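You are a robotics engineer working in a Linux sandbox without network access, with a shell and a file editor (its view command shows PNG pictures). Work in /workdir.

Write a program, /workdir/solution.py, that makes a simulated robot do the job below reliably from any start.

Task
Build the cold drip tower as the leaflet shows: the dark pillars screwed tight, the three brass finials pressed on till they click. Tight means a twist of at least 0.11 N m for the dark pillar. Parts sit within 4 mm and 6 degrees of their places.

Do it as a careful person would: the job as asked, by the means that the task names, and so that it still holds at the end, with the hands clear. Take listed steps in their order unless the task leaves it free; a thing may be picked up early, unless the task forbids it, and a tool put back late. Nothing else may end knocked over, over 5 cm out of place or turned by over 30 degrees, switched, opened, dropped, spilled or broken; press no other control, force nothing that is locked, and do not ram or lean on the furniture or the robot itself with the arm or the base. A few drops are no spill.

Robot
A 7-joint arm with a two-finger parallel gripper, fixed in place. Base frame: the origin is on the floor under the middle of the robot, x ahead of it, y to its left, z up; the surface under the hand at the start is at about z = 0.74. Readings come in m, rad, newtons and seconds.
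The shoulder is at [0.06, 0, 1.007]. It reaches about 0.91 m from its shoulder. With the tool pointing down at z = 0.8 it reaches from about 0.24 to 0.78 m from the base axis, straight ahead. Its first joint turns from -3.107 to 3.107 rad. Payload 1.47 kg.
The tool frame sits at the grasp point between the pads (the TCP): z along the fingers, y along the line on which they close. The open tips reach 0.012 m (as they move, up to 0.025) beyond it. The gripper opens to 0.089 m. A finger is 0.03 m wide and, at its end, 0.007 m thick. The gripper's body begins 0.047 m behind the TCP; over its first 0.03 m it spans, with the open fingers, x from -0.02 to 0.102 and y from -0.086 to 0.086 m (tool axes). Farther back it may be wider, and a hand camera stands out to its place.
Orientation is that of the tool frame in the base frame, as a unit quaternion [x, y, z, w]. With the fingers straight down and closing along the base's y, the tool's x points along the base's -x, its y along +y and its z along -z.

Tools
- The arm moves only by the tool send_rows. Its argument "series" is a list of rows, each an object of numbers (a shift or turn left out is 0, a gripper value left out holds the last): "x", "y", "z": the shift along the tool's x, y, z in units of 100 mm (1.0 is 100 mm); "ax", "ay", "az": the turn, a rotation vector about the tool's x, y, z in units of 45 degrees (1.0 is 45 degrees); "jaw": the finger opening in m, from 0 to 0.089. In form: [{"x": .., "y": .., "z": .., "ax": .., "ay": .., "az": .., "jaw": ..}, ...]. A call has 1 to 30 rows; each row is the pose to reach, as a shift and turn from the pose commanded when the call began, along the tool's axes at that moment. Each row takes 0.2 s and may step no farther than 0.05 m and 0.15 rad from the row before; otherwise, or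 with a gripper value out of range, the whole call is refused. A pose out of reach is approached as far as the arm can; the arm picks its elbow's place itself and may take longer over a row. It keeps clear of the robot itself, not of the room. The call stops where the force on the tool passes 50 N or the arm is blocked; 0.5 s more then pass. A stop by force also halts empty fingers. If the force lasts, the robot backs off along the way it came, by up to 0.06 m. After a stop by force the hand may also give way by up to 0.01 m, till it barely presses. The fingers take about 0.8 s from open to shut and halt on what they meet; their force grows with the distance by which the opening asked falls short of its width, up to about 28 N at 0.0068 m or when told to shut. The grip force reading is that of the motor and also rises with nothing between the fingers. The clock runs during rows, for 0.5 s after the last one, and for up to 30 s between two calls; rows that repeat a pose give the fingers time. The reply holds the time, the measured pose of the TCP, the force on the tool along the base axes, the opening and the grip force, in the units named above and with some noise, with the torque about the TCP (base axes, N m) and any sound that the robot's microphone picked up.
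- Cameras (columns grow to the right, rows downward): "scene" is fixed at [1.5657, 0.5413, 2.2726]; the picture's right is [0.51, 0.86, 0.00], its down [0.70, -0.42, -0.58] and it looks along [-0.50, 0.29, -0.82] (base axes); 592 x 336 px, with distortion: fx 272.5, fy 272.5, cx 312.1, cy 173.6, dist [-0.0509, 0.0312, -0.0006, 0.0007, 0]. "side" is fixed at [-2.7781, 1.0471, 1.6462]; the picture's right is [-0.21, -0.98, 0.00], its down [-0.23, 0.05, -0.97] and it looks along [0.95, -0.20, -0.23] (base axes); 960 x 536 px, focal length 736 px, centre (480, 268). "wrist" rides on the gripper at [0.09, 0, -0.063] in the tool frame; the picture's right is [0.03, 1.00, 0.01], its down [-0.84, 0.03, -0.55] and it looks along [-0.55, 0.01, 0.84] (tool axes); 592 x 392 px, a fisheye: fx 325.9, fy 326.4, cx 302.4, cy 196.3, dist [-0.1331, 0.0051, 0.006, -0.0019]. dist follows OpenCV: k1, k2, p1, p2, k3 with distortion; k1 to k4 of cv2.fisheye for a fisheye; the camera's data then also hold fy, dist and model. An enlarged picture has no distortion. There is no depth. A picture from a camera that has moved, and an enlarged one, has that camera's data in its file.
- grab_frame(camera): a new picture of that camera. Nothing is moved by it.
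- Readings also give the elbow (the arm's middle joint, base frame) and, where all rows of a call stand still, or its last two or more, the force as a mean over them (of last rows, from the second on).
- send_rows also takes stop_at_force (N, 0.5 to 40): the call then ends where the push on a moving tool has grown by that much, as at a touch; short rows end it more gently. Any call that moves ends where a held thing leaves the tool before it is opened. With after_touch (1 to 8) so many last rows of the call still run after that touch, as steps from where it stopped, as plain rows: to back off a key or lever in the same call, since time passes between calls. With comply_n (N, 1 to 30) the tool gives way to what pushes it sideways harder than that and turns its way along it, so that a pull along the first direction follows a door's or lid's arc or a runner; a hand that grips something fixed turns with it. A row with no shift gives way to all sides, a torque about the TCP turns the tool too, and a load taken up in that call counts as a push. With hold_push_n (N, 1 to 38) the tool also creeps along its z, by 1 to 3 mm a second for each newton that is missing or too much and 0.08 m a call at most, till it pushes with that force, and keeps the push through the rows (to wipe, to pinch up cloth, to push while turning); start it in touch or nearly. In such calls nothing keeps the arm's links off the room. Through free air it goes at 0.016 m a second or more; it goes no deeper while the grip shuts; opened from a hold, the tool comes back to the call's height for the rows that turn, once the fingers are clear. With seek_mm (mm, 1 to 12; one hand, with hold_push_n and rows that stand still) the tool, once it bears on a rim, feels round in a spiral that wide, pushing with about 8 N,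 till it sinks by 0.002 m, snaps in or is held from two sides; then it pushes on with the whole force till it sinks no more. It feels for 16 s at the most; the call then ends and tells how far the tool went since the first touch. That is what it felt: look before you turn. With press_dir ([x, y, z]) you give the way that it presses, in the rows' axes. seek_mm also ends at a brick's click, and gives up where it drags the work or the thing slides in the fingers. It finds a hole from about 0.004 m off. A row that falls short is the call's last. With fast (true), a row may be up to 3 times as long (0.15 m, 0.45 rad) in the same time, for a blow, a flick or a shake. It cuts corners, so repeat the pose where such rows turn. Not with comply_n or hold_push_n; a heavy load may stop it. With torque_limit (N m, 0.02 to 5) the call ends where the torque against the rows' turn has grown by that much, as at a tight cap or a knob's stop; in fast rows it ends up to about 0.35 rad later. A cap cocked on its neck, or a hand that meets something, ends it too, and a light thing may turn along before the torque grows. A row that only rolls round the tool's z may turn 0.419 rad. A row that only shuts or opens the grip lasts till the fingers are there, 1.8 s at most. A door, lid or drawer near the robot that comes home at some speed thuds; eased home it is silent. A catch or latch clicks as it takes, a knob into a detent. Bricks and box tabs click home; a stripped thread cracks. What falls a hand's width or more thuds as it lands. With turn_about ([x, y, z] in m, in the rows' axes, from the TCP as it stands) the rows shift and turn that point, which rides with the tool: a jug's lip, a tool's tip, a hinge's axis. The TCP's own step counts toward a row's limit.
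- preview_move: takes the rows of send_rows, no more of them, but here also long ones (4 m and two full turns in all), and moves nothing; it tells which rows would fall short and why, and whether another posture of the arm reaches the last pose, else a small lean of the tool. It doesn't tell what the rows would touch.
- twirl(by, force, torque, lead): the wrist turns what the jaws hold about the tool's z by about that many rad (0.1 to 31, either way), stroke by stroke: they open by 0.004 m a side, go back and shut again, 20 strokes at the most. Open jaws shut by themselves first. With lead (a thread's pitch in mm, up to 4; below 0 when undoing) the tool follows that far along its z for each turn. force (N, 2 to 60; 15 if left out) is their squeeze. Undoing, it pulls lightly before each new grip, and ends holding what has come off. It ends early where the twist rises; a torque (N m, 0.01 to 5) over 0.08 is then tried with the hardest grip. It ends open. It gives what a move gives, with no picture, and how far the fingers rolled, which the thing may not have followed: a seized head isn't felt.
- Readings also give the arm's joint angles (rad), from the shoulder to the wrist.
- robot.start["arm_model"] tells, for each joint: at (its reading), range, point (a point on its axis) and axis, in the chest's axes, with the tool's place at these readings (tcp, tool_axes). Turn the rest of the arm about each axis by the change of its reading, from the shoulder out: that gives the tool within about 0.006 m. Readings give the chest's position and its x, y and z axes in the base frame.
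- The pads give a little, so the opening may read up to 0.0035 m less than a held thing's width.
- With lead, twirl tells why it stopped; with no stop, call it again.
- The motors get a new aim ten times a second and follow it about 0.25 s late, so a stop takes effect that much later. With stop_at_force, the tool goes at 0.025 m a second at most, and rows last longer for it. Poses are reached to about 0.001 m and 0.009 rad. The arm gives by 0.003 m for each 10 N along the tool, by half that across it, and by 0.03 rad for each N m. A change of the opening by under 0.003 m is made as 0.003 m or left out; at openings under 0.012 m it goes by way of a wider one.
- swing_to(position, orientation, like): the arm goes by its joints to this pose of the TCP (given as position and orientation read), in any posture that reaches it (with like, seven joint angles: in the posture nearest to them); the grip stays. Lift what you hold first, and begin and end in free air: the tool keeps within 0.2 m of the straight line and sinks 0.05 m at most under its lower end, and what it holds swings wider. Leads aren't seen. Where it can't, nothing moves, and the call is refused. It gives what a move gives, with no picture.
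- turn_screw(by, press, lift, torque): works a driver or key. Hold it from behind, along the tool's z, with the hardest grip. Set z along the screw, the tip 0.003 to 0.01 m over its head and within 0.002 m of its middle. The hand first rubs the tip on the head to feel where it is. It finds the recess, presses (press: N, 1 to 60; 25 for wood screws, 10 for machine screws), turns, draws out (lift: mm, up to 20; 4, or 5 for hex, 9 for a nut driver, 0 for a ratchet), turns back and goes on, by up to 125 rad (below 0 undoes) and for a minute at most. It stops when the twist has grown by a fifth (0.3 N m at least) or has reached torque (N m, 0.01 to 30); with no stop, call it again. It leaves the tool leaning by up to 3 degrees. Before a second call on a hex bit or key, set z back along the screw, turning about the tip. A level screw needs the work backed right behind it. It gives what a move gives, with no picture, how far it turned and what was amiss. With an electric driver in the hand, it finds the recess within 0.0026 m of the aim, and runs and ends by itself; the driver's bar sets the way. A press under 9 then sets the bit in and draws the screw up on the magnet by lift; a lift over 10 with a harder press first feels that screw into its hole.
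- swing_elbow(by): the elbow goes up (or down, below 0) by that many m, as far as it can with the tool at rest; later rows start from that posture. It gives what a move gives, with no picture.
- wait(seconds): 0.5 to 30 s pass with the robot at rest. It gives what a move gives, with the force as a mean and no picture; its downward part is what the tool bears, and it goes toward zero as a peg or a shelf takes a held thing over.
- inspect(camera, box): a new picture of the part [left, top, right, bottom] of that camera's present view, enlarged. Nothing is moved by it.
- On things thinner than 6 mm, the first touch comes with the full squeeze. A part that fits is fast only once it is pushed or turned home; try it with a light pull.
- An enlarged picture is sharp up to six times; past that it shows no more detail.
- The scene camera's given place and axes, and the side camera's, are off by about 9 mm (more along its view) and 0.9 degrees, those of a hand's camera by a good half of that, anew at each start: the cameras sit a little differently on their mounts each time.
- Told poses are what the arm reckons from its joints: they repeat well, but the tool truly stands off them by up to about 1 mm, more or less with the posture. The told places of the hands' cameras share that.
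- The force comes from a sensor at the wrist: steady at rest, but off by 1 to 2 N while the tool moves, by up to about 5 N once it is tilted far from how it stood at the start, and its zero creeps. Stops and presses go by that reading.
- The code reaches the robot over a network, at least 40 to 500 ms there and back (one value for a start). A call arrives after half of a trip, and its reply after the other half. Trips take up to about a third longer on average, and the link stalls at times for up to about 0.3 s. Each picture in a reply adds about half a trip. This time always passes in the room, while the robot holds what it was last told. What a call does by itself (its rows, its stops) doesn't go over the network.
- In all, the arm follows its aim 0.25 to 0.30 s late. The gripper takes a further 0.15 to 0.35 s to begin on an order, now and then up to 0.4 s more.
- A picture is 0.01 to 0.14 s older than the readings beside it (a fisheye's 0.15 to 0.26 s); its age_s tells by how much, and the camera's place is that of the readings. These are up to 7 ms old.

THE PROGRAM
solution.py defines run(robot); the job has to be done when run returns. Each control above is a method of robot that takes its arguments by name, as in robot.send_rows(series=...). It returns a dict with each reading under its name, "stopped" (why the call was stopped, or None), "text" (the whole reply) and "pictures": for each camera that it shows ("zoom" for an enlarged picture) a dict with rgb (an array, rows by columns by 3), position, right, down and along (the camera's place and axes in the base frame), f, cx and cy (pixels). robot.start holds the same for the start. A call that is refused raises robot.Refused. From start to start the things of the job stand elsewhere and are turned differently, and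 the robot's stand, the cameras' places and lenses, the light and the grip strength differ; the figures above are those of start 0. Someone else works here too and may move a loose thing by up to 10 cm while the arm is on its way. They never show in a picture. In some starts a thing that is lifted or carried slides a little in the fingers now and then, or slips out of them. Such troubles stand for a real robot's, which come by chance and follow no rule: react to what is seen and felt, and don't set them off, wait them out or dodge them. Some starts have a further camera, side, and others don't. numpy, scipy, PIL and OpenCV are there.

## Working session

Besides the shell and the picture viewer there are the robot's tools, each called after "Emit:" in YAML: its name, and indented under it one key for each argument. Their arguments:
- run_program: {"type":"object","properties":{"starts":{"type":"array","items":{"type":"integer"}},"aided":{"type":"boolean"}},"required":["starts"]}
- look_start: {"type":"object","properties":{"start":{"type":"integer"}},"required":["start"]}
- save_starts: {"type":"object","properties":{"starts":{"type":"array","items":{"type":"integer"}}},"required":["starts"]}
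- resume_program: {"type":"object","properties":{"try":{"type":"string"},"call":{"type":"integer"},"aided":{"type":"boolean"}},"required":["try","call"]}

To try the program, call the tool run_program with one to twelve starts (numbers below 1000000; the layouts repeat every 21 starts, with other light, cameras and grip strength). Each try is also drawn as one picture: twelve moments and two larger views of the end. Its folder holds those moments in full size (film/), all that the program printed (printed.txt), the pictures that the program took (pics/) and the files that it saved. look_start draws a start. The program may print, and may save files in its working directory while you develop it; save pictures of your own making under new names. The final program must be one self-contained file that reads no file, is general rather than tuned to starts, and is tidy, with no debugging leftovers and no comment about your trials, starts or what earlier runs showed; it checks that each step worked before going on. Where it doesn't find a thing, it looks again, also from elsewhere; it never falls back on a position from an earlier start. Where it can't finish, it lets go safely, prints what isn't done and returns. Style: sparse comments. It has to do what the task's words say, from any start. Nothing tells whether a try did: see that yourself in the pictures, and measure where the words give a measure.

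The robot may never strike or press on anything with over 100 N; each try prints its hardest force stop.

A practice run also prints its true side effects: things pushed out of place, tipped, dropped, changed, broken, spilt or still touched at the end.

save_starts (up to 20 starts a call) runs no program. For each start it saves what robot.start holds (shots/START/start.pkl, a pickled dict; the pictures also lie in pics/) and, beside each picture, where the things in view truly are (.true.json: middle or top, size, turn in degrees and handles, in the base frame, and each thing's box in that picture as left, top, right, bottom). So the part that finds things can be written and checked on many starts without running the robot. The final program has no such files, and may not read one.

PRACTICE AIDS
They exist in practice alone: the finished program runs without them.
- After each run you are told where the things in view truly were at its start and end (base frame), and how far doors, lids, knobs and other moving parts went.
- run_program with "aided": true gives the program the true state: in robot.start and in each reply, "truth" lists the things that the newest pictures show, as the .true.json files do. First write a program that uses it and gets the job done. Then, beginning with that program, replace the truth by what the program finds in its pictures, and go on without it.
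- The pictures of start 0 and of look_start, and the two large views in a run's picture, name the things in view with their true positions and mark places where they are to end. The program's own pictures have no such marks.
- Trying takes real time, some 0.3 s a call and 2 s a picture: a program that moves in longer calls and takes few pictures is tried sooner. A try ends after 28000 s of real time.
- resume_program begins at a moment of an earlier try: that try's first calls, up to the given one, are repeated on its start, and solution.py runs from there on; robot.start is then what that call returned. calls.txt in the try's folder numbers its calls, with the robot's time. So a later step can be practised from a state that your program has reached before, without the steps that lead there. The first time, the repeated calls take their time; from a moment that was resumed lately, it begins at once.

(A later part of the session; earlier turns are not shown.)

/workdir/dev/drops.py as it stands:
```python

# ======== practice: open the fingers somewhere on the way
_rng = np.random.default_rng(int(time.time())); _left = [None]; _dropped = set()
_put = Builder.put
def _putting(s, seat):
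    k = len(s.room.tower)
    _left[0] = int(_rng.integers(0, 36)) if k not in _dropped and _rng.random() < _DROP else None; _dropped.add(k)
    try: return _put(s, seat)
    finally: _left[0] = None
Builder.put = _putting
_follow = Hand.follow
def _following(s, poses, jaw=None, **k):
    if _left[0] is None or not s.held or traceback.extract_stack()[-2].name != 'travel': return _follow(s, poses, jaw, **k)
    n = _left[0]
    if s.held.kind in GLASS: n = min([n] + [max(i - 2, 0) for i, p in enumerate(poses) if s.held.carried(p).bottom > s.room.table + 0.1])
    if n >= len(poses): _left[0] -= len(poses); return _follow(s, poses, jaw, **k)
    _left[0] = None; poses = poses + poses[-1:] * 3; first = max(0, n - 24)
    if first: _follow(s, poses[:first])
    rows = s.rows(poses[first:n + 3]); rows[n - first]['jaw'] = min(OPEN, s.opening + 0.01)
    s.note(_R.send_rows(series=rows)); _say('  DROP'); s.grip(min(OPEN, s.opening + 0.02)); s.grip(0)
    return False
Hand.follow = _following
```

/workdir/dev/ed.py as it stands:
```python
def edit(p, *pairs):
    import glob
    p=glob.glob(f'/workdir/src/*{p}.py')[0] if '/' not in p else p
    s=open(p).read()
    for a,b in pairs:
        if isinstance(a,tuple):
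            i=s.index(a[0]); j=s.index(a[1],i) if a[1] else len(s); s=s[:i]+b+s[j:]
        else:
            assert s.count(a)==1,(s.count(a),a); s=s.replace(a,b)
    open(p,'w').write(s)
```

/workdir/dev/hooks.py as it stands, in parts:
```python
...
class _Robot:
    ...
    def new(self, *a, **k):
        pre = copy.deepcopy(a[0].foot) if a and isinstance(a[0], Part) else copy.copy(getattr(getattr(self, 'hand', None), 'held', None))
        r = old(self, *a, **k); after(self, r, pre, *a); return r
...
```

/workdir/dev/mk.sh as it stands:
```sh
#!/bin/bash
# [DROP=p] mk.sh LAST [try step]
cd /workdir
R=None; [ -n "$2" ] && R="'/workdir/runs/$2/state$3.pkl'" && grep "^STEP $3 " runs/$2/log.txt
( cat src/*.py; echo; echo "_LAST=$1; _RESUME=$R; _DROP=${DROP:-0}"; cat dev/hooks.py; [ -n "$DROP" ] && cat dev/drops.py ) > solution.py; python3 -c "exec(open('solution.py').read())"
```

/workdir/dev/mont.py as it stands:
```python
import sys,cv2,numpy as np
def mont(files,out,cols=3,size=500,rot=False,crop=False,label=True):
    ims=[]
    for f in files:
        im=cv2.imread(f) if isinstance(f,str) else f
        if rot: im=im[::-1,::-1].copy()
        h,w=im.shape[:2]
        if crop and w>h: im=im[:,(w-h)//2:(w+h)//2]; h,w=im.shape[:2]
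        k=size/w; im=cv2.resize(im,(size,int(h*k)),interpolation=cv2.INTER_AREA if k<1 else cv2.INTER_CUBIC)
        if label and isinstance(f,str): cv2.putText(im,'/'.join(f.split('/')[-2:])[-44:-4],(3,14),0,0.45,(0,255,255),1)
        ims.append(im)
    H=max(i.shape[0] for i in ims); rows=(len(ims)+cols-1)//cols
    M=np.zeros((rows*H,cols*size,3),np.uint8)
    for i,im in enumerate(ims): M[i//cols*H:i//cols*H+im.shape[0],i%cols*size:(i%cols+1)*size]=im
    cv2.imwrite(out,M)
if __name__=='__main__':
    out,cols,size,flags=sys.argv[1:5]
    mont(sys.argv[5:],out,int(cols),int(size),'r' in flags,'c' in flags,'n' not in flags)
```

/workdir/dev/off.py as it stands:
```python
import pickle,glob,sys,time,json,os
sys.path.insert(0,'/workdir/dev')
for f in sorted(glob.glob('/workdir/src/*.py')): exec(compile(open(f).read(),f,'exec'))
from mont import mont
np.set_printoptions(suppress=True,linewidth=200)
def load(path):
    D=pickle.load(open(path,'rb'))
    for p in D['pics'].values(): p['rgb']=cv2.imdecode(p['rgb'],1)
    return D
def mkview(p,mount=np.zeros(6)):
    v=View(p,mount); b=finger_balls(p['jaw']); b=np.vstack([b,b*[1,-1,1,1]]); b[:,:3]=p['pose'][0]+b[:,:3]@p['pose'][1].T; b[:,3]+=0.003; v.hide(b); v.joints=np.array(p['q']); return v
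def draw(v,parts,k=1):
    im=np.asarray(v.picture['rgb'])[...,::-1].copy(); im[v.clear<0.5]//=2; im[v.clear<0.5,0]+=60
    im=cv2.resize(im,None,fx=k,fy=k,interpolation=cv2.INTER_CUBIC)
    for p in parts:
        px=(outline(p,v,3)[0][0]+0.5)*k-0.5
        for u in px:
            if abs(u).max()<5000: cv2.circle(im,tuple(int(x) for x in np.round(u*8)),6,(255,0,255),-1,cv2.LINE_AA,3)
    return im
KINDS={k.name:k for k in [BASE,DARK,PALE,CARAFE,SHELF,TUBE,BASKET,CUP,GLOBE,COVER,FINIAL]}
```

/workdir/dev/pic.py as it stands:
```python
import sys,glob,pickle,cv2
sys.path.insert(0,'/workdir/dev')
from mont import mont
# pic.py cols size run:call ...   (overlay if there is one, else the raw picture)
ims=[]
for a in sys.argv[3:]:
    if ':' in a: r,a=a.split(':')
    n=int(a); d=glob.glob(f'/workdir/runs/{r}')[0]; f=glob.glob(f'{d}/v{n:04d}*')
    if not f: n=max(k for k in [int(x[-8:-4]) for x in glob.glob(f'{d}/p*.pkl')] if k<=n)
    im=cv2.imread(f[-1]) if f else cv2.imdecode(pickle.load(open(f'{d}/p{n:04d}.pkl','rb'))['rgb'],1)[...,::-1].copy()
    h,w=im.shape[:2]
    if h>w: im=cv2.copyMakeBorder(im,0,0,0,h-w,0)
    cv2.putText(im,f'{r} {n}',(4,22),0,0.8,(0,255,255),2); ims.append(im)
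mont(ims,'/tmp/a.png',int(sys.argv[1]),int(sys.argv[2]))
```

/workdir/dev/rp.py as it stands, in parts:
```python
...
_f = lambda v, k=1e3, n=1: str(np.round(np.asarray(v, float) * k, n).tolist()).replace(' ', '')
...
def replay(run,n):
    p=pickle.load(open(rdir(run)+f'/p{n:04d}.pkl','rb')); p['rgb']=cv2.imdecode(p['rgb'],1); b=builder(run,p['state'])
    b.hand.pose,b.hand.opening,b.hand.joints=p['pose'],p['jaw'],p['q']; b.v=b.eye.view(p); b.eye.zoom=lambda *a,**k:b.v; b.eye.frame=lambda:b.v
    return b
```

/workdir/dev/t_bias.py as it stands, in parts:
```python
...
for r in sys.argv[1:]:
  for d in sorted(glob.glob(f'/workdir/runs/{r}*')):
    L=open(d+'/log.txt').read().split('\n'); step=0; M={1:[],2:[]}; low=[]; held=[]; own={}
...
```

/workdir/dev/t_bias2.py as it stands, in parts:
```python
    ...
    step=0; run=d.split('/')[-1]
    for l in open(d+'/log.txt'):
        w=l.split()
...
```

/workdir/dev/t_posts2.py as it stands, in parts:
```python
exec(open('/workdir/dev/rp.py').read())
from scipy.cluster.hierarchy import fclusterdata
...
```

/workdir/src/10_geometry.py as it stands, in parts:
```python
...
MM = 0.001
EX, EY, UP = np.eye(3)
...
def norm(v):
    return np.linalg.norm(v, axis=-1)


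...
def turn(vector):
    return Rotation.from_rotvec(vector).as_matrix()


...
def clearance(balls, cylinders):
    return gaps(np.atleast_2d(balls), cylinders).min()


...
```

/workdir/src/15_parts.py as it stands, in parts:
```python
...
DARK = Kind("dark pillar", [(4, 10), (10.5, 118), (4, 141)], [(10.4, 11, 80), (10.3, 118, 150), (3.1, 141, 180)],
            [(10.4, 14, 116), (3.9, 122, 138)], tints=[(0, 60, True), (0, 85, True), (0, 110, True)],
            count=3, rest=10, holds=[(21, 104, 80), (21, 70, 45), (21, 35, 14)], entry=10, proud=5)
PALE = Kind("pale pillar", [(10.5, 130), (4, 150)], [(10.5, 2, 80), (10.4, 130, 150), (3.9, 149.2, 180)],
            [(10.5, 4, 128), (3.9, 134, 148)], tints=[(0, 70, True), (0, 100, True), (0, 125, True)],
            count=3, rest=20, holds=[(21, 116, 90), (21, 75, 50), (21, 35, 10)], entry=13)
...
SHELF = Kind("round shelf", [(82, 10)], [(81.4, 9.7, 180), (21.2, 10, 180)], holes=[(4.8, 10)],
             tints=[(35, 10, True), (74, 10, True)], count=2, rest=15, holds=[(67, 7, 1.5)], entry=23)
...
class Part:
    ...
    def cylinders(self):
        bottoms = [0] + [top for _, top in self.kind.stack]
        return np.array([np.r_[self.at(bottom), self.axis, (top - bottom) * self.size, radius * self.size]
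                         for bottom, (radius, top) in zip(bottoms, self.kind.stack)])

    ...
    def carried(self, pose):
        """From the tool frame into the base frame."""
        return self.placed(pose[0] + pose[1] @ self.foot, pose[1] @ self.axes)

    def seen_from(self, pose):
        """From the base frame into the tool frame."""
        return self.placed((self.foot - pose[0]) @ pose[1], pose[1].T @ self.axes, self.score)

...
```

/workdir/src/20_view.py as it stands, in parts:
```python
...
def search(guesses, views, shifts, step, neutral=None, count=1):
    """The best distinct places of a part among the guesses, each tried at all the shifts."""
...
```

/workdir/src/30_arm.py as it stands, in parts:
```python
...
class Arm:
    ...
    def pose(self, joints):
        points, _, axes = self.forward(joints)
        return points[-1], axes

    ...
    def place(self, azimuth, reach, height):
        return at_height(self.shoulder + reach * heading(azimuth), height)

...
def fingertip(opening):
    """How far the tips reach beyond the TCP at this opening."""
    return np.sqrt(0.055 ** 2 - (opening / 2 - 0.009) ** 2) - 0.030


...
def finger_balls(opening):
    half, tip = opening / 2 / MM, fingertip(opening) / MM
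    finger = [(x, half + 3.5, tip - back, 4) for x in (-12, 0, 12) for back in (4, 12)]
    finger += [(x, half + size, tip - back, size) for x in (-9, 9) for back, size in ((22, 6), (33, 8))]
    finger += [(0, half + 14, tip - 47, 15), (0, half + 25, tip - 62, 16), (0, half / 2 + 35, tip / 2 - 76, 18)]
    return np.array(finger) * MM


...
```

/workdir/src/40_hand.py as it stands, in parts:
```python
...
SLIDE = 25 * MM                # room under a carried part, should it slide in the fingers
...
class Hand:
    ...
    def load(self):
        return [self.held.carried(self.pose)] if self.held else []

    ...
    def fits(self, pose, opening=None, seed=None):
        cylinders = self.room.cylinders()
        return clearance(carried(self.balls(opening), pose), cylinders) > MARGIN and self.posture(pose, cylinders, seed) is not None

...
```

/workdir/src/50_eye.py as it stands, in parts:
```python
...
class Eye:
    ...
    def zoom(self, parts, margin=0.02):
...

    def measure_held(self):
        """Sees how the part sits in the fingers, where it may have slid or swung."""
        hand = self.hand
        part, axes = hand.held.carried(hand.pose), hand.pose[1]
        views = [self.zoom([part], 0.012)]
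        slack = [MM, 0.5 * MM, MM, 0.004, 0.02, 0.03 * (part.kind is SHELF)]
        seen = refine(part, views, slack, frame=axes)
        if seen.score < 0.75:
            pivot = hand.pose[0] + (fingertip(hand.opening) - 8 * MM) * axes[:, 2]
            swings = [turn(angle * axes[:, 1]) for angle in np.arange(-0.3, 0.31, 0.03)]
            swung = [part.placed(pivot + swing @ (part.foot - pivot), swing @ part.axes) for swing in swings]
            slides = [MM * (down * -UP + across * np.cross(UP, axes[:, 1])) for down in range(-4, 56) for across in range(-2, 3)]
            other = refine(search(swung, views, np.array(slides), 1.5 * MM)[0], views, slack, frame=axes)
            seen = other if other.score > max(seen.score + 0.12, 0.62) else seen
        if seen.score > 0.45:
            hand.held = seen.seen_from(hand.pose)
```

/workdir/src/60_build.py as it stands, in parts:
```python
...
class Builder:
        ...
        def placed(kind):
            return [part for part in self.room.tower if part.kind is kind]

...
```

```bash
cd /workdir && python3 - <<'E'
exec(open('dev/ed.py').read())
edit('parts',
('''[(10.5, 130), (4, 150)], [(10.5, 2, 80), (10.4, 130, 150), (3.9, 149.2, 180)],
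''','''[(10.5, 130), (4, 150)], [(10.5, 1.6, 80), (10.5, 15.6, 80), (10.4, 130, 150), (2.9, 151, 180)],
'''))
edit('eye',
(('    def measure_held(self):',None),
'''    def measure_held(self):
        """Sees how the part sits in the fingers, where it may have slid or swung."""
        hand = self.hand
        part, axes, fingers = hand.load[0], hand.pose[1], carried(finger_balls(hand.opening), hand.pose)

        def possible(place):
            return part.kind is SHELF or clearance(fingers, place.cylinders()) > -5 * MM

        views = [self.zoom([part, part.placed(part.foot - SLIDE * UP)], 0.012)]
        slack = [MM, 0.5 * MM, MM, 0.004, 0.02, 0.03 * (part.kind is SHELF)]
        pivot = hand.pose[0] + (fingertip(hand.opening) - 8 * MM) * axes[:, 2]
        swings = [turn(angle * axes[:, 1]) for angle in np.arange(-0.3, 0.31, 0.03)]
        swung = [part.placed(pivot + swing @ (part.foot - pivot), swing @ part.axes) for swing in swings]
        drops = [down * MM * -UP for down in range(-8, 56) if possible(part.placed(part.foot - down * MM * UP))] or [np.zeros(3)]
        slides = [drop + across * MM * np.cross(UP, axes[:, 1]) for drop in drops for across in range(-2, 3)]
        guesses = [part] + search([part], views, np.array(drops), 1.5 * MM) + search(swung, views, np.array(slides), 1.5 * MM)
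        seen, *others = (refine(guess, views, slack, frame=axes) for guess in guesses)
        for other, doubt in zip(others, (0.01, 0.1)):
            if other.score > max(seen.score * possible(seen) + doubt + 2 * norm(other.foot - seen.foot), 0.62):
                seen = other
        if seen.score > 0.45:
            hand.held = seen.seen_from(hand.pose)


'''))
E
cat > dev/t_held.py <<'E'
exec(open('/workdir/dev/rp.py').read())
_ref=refine; fits=[]
def refine(*a,**k):
    r=_ref(*a,**k); fits.append(r); return r
for r in sys.argv[1:]:
  for d in sorted(glob.glob(f'/workdir/runs/{r}*')):
    run=d.split('/')[-1]; L=[l for l in open(d+'/log.txt') if l[0]!='#']; first=True; X=[]
    for i,l in enumerate(L):
        w=l.split()
        if w and w[0] in('STEP','TROUBLE'): first=True
        if l.startswith('  held') and first:
            first=False; b=replay(run,int(w[1])); h0=b.hand.held; fits.clear(); b.eye.measure_held(); new=(b.hand.held.foot-h0.foot)*1e3; old=np.array(eval(w[6]))
            low=next((x.split()[3] for x in L[i:i+4] if x.startswith('  lowered')),None)
            if w[2] in('dark','pale'): X.append(round(new[0],1))
            if abs(new-old).max()>1.2: print(run,w[1],w[2],'old',w[3],w[6],'new',_f(new,1),'low',low,*[f'{f.score:.2f}'+_f(f.seen_from(b.hand.pose).foot[::2]-h0.foot[::2]) for f in fits],flush=True)
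    print(run,_f(X[:9],1))
E
(python3 dev/t_held.py 039 > /tmp/h1.txt 2>&1 & python3 dev/t_held.py 038 > /tmp/h2.txt 2>&1; wait); cat /tmp/h1.txt /tmp/h2.txt
```

```text
039_start56 [0.2,0.2,-0.3,0.1,0.8,0.6]
039_start61 [0.2,0.3,-0.2,-0.1,0.1,0.9]
039_start62 [-0.1,0.0,0.3,0.4,0.8,0.6]
039_start63 119 dark old 0.91 [1.6,-0.2,0.2] new [-0.0,-0.3,3.1] low [-0.4,-0.2,13.4] 0.91[1.6,0.2] 0.94[-0.0,3.1] 0.97[-0.5,4.2]
039_start63 620 pale old 0.85 [1.3,0.2,-0.1] new [0.3,0.2,30.1] low None 0.77[1.3,-0.2] 0.96[0.3,30.1] 0.98[0.1,30.8]
039_start63 636 pale old 0.87 [-0.3,0.2,0.2] new [-0.4,0.2,29.7] low None 0.77[-0.3,0.2] 0.98[-0.4,29.7] 0.98[-0.5,30.0]
039_start63 652 pale old 0.8 [1.1,-0.1,0.0] new [1.1,-0.2,29.1] low None 0.71[1.1,0.0] 0.98[1.1,29.1] 0.96[1.3,28.5]
039_start63 660 pale old 0.83 [-0.9,-0.2,0.3] new [0.8,-0.1,24.4] low None 0.75[-0.9,0.3] 0.88[0.8,24.4] 1.00[-1.7,30.7]
039_start63 677 pale old 0.87 [-0.2,0.3,0.3] new [0.8,0.4,30.9] low None 0.78[0.2,0.5] 0.99[0.8,30.9] 0.99[0.8,30.9]
039_start63 693 pale old 0.84 [1.4,0.2,-0.2] new [2.1,0.4,31.1] low None 0.75[1.6,-0.2] 0.99[2.1,31.1] 0.99[2.3,30.8]
039_start63 701 pale old 0.81 [-0.1,-0.3,0.5] new [0.6,-0.3,31.4] low None 0.73[0.2,0.4] 0.99[0.6,31.4] 1.00[0.5,31.9]
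039_start63 718 pale old 0.79 [0.9,0.0,-0.1] new [1.7,-0.1,30.1] low None 0.76[1.7,0.0] 0.98[1.7,30.1] 0.99[1.5,30.8]
039_start63 734 pale old 0.84 [0.9,-0.4,0.2] new [2.4,-0.5,30.0] low None 0.74[1.0,0.1] 0.98[2.4,30.0] 0.98[2.4,30.0]
039_start63 737 pale old 0.81 [0.8,-0.0,-0.0] new [1.5,-0.2,29.8] low None 0.73[1.0,-0.2] 1.00[1.5,29.8] 0.99[1.2,30.7]
039_start63 753 pale old 0.86 [0.6,0.0,-0.0] new [2.3,0.1,29.1] low None 0.81[0.7,0.0] 0.95[2.3,29.1] 0.95[2.3,29.1]
039_start63 769 pale old 0.8 [0.3,0.7,-0.4] new [2.0,0.7,28.5] low None 0.72[0.6,-0.0] 0.96[2.0,28.5] 0.98[1.7,29.5]
039_start63 777 pale old 0.83 [-0.8,-0.2,0.3] new [2.6,-0.0,25.3] low None 0.80[-0.4,0.4] 0.89[2.6,25.3] 0.96[0.8,30.2]
039_start63 794 pale old 0.9 [-1.2,-0.6,31.0] new [-1.9,-0.8,32.5] low [0.5,-0.7,1.1] 0.63[-0.1,0.5] 0.80[4.5,31.9] 0.99[-1.9,32.5]
039_start63 [-0.0,-0.1,0.3,-0.2,1.2,0.2,0.3,-0.4,1.1]
039_start64 [-0.1,-0.3,0.0,-0.1,-0.4,0.3]
039_start65 385 tube old 0.9 [-3.6,-0.5,3.0] new [-2.7,-0.4,1.0] low [0.0,0.1,-0.3] 0.71[-2.2,-1.6] 0.95[-2.7,1.0] 0.81[-4.4,0.1]
039_start65 469 pale old 0.86 [-4.6,-0.0,20.0] new [0.9,0.4,20.7] low [-0.1,-0.7,13.7] 0.65[3.0,0.5] 0.99[0.9,20.7] 0.99[1.0,20.0]
039_start65 [0.2,-0.4,1.0,-0.2,0.9,0.6]
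039_start66 [-0.2,-0.5,-0.9,0.5,0.3,0.6]
039_start67 173 dark old 0.8 [1.3,-0.0,-0.3] new [0.1,0.0,2.0] low [0.1,0.3,11.8] 0.79[1.3,-0.4] 0.96[0.1,2.0] 0.93[0.3,1.5]
039_start67 [0.0,-0.5,0.1,0.3,-0.1,0.3]
038_start49 [0.0,-0.7,-0.4,-0.0,-0.0,0.2]
038_start50 363 pale old 0.79 [-4.7,0.4,19.4] new [0.2,0.7,19.9] low [0.4,-0.3,14.7] 0.63[2.3,-0.2] 0.98[0.2,19.9] 0.98[0.2,19.9]
038_start50 [-0.1,0.1,0.2,0.2,0.2,0.3]
038_start52 [-0.7,-0.2,0.2,-0.5,-0.2,-0.2]
038_start53 282 carafe old 0.83 [-6.9,0.3,3.5] new [-9.4,0.2,5.5] low [0.4,-0.4,1.3] 0.57[-1.0,0.9] 0.57[-1.0,0.9] 0.78[-9.4,5.5]
038_start53 [0.6,0.4,0.5,0.7,0.8,1.0]
038_start54 [0.6,-0.4,0.5,1.2,0.7,0.5]
038_start55 [-0.3,0.1,0.3,0.0,0.4,0.1]
038_start56 [0.5,-0.2,1.9,-0.3]
038_start59 480 finial old 0.93 [0.3,0.0,0.3] new [1.6,0.0,-0.4] low [0.4,-0.1,0.6] 0.94[0.2,0.3] 1.00[1.6,-0.4] 0.97[0.5,0.3]
038_start59 [-0.2,-0.1,-0.8,1.2,0.2,0.2]
```

```bash
cd /workdir && grep -v '^#' runs/039_start56/log.txt | sed -n '/STEP 12/,/STEP 15/p' | grep -v "send_rows" | awk '!/held/ || ++c<=5 || c>16' | cut -c1-125; python3 dev/pic.py 4 400 039_start56:566 568 579 583 585 592 655 690
```

```text
STEP 12 brass finial after call 518 cpu 137
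  confirm 522 finial (1.0, '[368.4,-350.1,747.8]', 'moved', '[0.0,-0.6,-0.0]', 'axis', '[0.669,0.74,0.073]')
  held 533 finial 1.0 foot moved [0.3,0.2,-0.3] turned [-0.003,-0.014,-0.001]
  measure 535 shelf True 0.73 [503.7,-119.9,1027.9] moved [-0.1,0.7,0.0] axis [0.0,0.0] spin 1.0
  lowered 537 True [-0.0,-0.2,2.0] F [0.0,-0.3,1.3]
STEP 13 brass finial after call 548 cpu 140
  confirm 555 finial (1.0, '[689.2,311.1,747.3]', 'moved', '[2.7,1.7,0.0]', 'axis', '[0.991,-0.117,0.071]')
  held 566 finial 0.83 foot moved [0.2,0.1,-0.4] turned [0.001,-0.004,0.001]
  measure 568 shelf False 0.05 [503.7,-119.9,1027.9] moved [0.0,0.0,0.0] axis [0.0,0.0] spin 1.0
  TROUBLE 568 the tower is not where it was
  held 571 finial 0.94 foot moved [0.3,0.2,-0.4] turned [0.0,-0.004,0.0]
  measure 580 shelf True 0.9 [504.0,-121.1,1027.9] moved [-0.1,-0.3,0.0] axis [0.0,0.0] spin 0.9
  held 583 finial 0.93 foot moved [0.5,-0.1,-0.3] turned [-0.001,-0.004,-0.001]
  measure 585 shelf False 0.83 [504.0,-121.1,1027.9] moved [0.0,0.0,0.0] axis [0.0,0.0] spin 0.9
  lowered 587 True [-0.3,-0.2,12.8] F [-0.1,-0.2,0.7]
  held 589 finial 0.71 foot moved [-0.5,0.1,-0.4] turned [0.0,0.0,0.0]
  lowered 593 True [1.2,0.8,13.3] F [0.0,-0.4,0.7]
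  lowered 598 True [-0.7,0.9,13.2] F [0.2,-0.2,0.8]
  lowered 603 True [-1.6,-0.2,13.2] F [0.0,-0.4,0.6]
  lowered 608 True [-0.8,-1.2,13.6] F [0.3,-0.5,0.3]
  lowered 613 True [1.9,0.0,13.5] F [0.2,-0.4,0.8]
  lowered 621 True [1.4,1.7,13.4] F [0.1,-0.5,0.8]
  lowered 626 True [-1.2,2.8,13.1] F [0.1,-0.2,0.9]
  lowered 631 True [-2.8,1.1,13.2] F [0.2,-0.4,0.9]
  lowered 636 True [-2.3,-1.2,13.7] F [0.0,-0.5,0.5]
  lowered 644 True [-1.5,-2.2,14.1] F [-0.1,-0.7,0.4]
  lowered 650 True [0.7,-1.7,14.1] F [-0.1,-0.6,0.5]
  lowered 657 True [3.6,-0.2,13.8] F [-0.2,-0.4,0.5]
  held 659 finial 0.79 foot moved [-0.1,-0.1,-0.3] turned [0.0,-0.001,0.0]
  lowered 665 True [2.8,1.7,13.4] F [-0.1,-0.4,0.5]
  held 667 finial 0.73 foot moved [-0.0,0.2,0.1] turned [0.0,0.001,-0.0]
  lowered 673 True [0.3,3.4,4.1] F [-0.1,-0.6,1.3]
STEP 14 brass finial after call 687 cpu 149
  confirm 695 finial (1.0, '[541.1,305.4,747.3]', 'moved', '[-2.6,0.7,0.0]', 'axis', '[-0.22,0.973,0.071]')
  held 710 finial 0.84 foot moved [0.0,-0.1,-0.8] turned [-0.0,-0.013,-0.0]
  measure 712 shelf True 0.83 [503.3,-120.4,1027.9] moved [-0.8,0.7,0.0] axis [0.0,0.0] spin 1.6
  lowered 717 True [0.1,0.2,0.1] F [0.0,-0.3,1.0]
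STEP 15 brass drip cup after call 728 cpu 153
```

View /tmp/a.png

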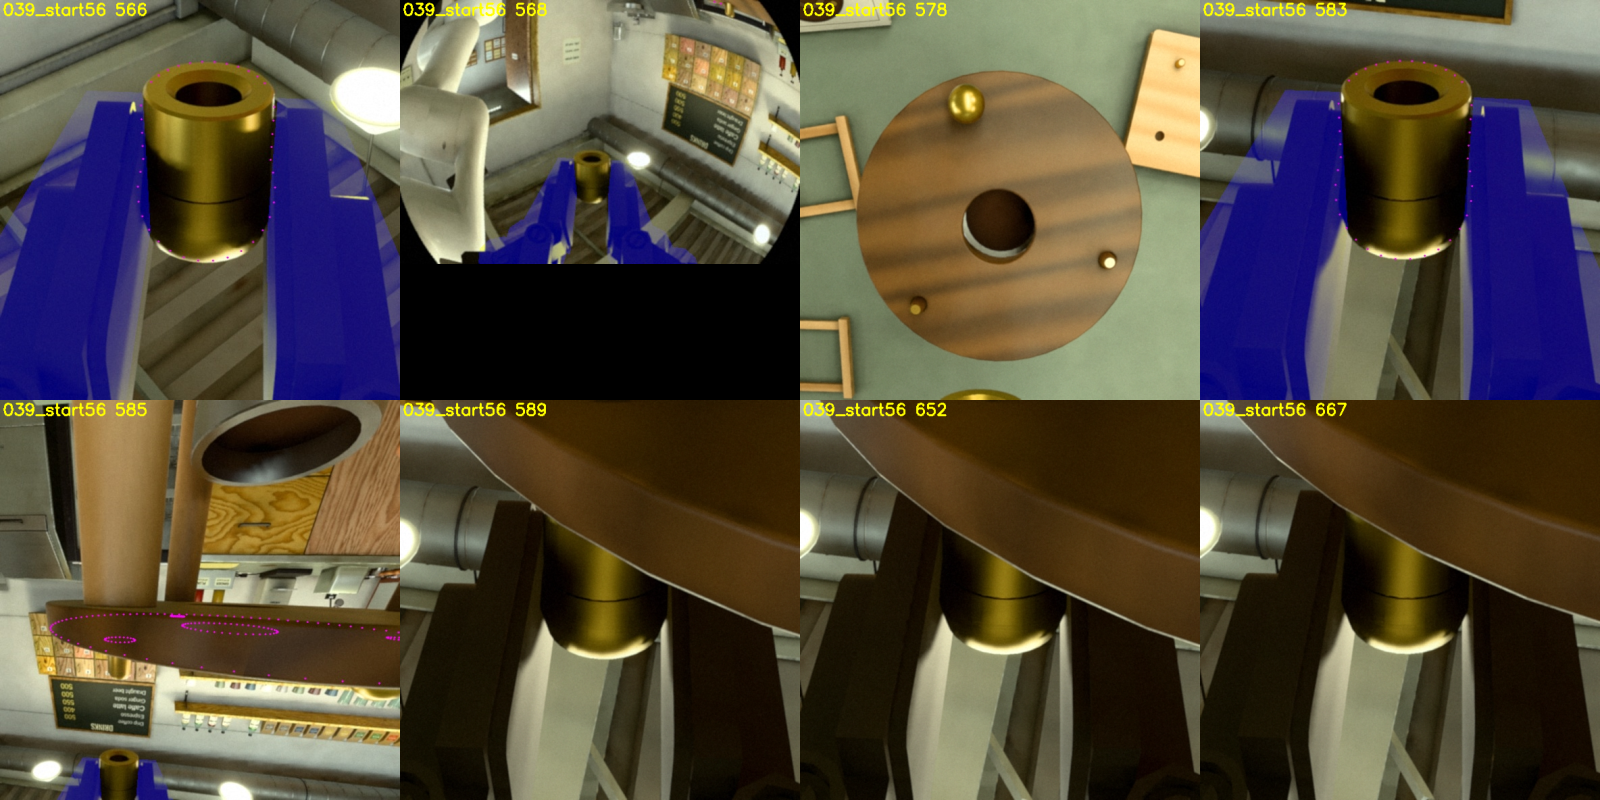

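```bash
cd /workdir && python3 - <<'E'
exec(open('dev/ed.py').read())
edit('eye',
(('        for other, doubt in zip(others','        if seen.score > 0.45:\n            hand.held'),
'''        other = max(others, key=lambda fit: fit.score)
        if other.score > max(seen.score * possible(seen) + (0.025 if part.kind in (DARK, PALE) else 0.12), 0.62):
            seen = other
'''))
E
(python3 dev/t_held.py 039 034 031 > /tmp/h1.txt 2>&1 & python3 dev/t_held.py 038 035 > /tmp/h2.txt 2>&1; wait); cat /tmp/h1.txt /tmp/h2.txt | grep "old\|Error" | grep -v "start63 [67]"; grep "start63 [67]" /tmp/h1.txt | awk '{printf "%s ", $8}'
```

```text
039_start62 206 dark old 0.94 [0.4,-0.6,-0.0] new [-0.1,-0.5,1.2] low [-0.7,-0.5,3.8] 0.94[0.3,0.1] 0.94[0.3,0.1] 1.00[-0.1,1.2]
039_start63 119 dark old 0.91 [1.6,-0.2,0.2] new [-0.5,-0.3,4.2] low [-0.4,-0.2,13.4] 0.91[1.6,0.2] 0.94[-0.0,3.1] 0.97[-0.5,4.2]
039_start63 255 dark old 0.92 [-0.1,-0.3,0.2] new [-2.1,-0.4,4.1] low None 0.92[-0.1,0.2] 0.92[-1.6,2.8] 0.98[-2.1,4.1]
039_start65 385 tube old 0.9 [-3.6,-0.5,3.0] new [-2.7,-0.4,1.0] low [0.0,0.1,-0.3] 0.71[-2.2,-1.6] 0.95[-2.7,1.0] 0.81[-4.4,0.1]
039_start65 469 pale old 0.86 [-4.6,-0.0,20.0] new [0.9,0.4,20.7] low [-0.1,-0.7,13.7] 0.65[3.0,0.5] 0.99[0.9,20.7] 0.99[1.0,20.0]
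039_start66 119 dark old 0.93 [0.3,0.0,-0.2] new [-0.3,0.1,1.9] low [0.2,0.1,4.9] 0.93[0.3,-0.1] 0.97[-0.2,0.9] 0.99[-0.3,1.9]
039_start66 173 dark old 0.9 [-0.5,0.1,0.2] new [-1.1,0.2,1.7] low [-1.3,-0.2,4.4] 0.90[-0.5,0.2] 0.99[-0.9,1.1] 0.99[-1.1,1.7]
039_start67 173 dark old 0.8 [1.3,-0.0,-0.3] new [0.1,0.0,2.0] low [0.1,0.3,11.8] 0.79[1.3,-0.4] 0.96[0.1,2.0] 0.93[0.3,1.5]
034_start42 119 dark old 0.94 [0.5,0.2,-0.3] new [-0.1,-0.0,1.5] low [-0.5,0.1,4.1] 0.94[0.5,-0.3] 0.94[0.5,-0.3] 0.97[-0.1,1.5]
031_start1 471 pale old 0.95 [0.9,0.1,0.0] new [1.3,0.1,-1.4] low [0.2,-0.4,0.3] 0.94[0.7,0.1] 0.94[0.7,0.1] 0.99[1.3,-1.4]
031_start20 301 dark old 0.76 [0.1,-0.2,-0.3] new [-3.4,-0.2,-0.2] low None 0.76[0.1,-0.3] 0.83[-3.4,-0.2] 0.76[-2.6,6.3]
038_start49 124 dark old 0.93 [0.0,-0.3,0.2] new [-0.5,-0.3,1.9] low [-0.1,0.4,4.1] 0.93[0.0,0.2] 0.93[0.0,0.2] 0.97[-0.5,1.9]
038_start50 363 pale old 0.79 [-4.7,0.4,19.4] new [0.2,0.7,19.9] low [0.4,-0.3,14.7] 0.63[2.3,-0.2] 0.98[0.2,19.9] 0.98[0.2,19.9]
038_start53 282 carafe old 0.83 [-6.9,0.3,3.5] new [-9.4,0.2,5.5] low [0.4,-0.4,1.3] 0.57[-1.0,0.9] 0.57[-1.0,0.9] 0.78[-9.4,5.5]
035_start30 121 dark old 0.91 [-0.5,0.4,0.8] new [-1.0,0.5,2.1] low [0.3,0.1,2.8] 0.91[-0.5,0.9] 0.96[-0.6,1.0] 0.97[-1.0,2.1]
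035_start43 285 basket old 0.91 [-2.6,-0.6,7.3] new [-1.2,-0.7,6.7] low [0.6,-0.5,-0.6] 0.61[1.6,0.4] 0.91[-0.9,6.5] 0.91[-1.2,6.7]
035_start43 598 cup old 0.77 [0.7,-0.3,5.0] new [-1.1,-0.3,5.8] low [0.5,0.3,1.6] 0.47[-0.1,-0.4] 0.85[-1.1,5.8] 0.85[-1.1,5.8]
035_start45 667 globe old 0.92 [0.8,-0.0,0.0] new [-0.6,-0.1,0.3] low [0.0,-0.0,0.8] 0.92[-0.6,0.3] 0.92[-0.6,0.3] 0.92[-0.6,0.3]
035_start60 670 globe old 0.95 [-1.6,0.3,0.8] new [0.7,0.0,-0.1] low [0.5,-0.2,0.4] 0.90[0.7,-0.1] 0.90[0.7,-0.1] 0.90[0.7,-0.1]
[0.1,0.2,30.8] [-0.5,0.2,30.0] [1.1,-0.2,29.1] [-1.7,-0.2,30.7] [0.8,0.4,30.9] [2.1,0.4,31.1] [0.5,-0.3,31.9] [1.5,-0.1,30.8] [2.4,-0.5,30.0] [1.5,-0.2,29.8] [2.3,0.1,29.1] [1.7,0.6,29.5] [0.8,-0.1,30.2] [-1.9,-0.8,32.5] 
```

```bash
cd /workdir && dev/mk.sh 20 && wc -l solution.py src/*.py && python3 -m py_compile solution.py && echo ok
```

```text
  2024 solution.py
   123 src/10_geometry.py
   167 src/15_parts.py
   337 src/20_view.py
   112 src/30_arm.py
   260 src/40_hand.py
   401 src/50_eye.py
   494 src/60_build.py
  3918 total
ok
```

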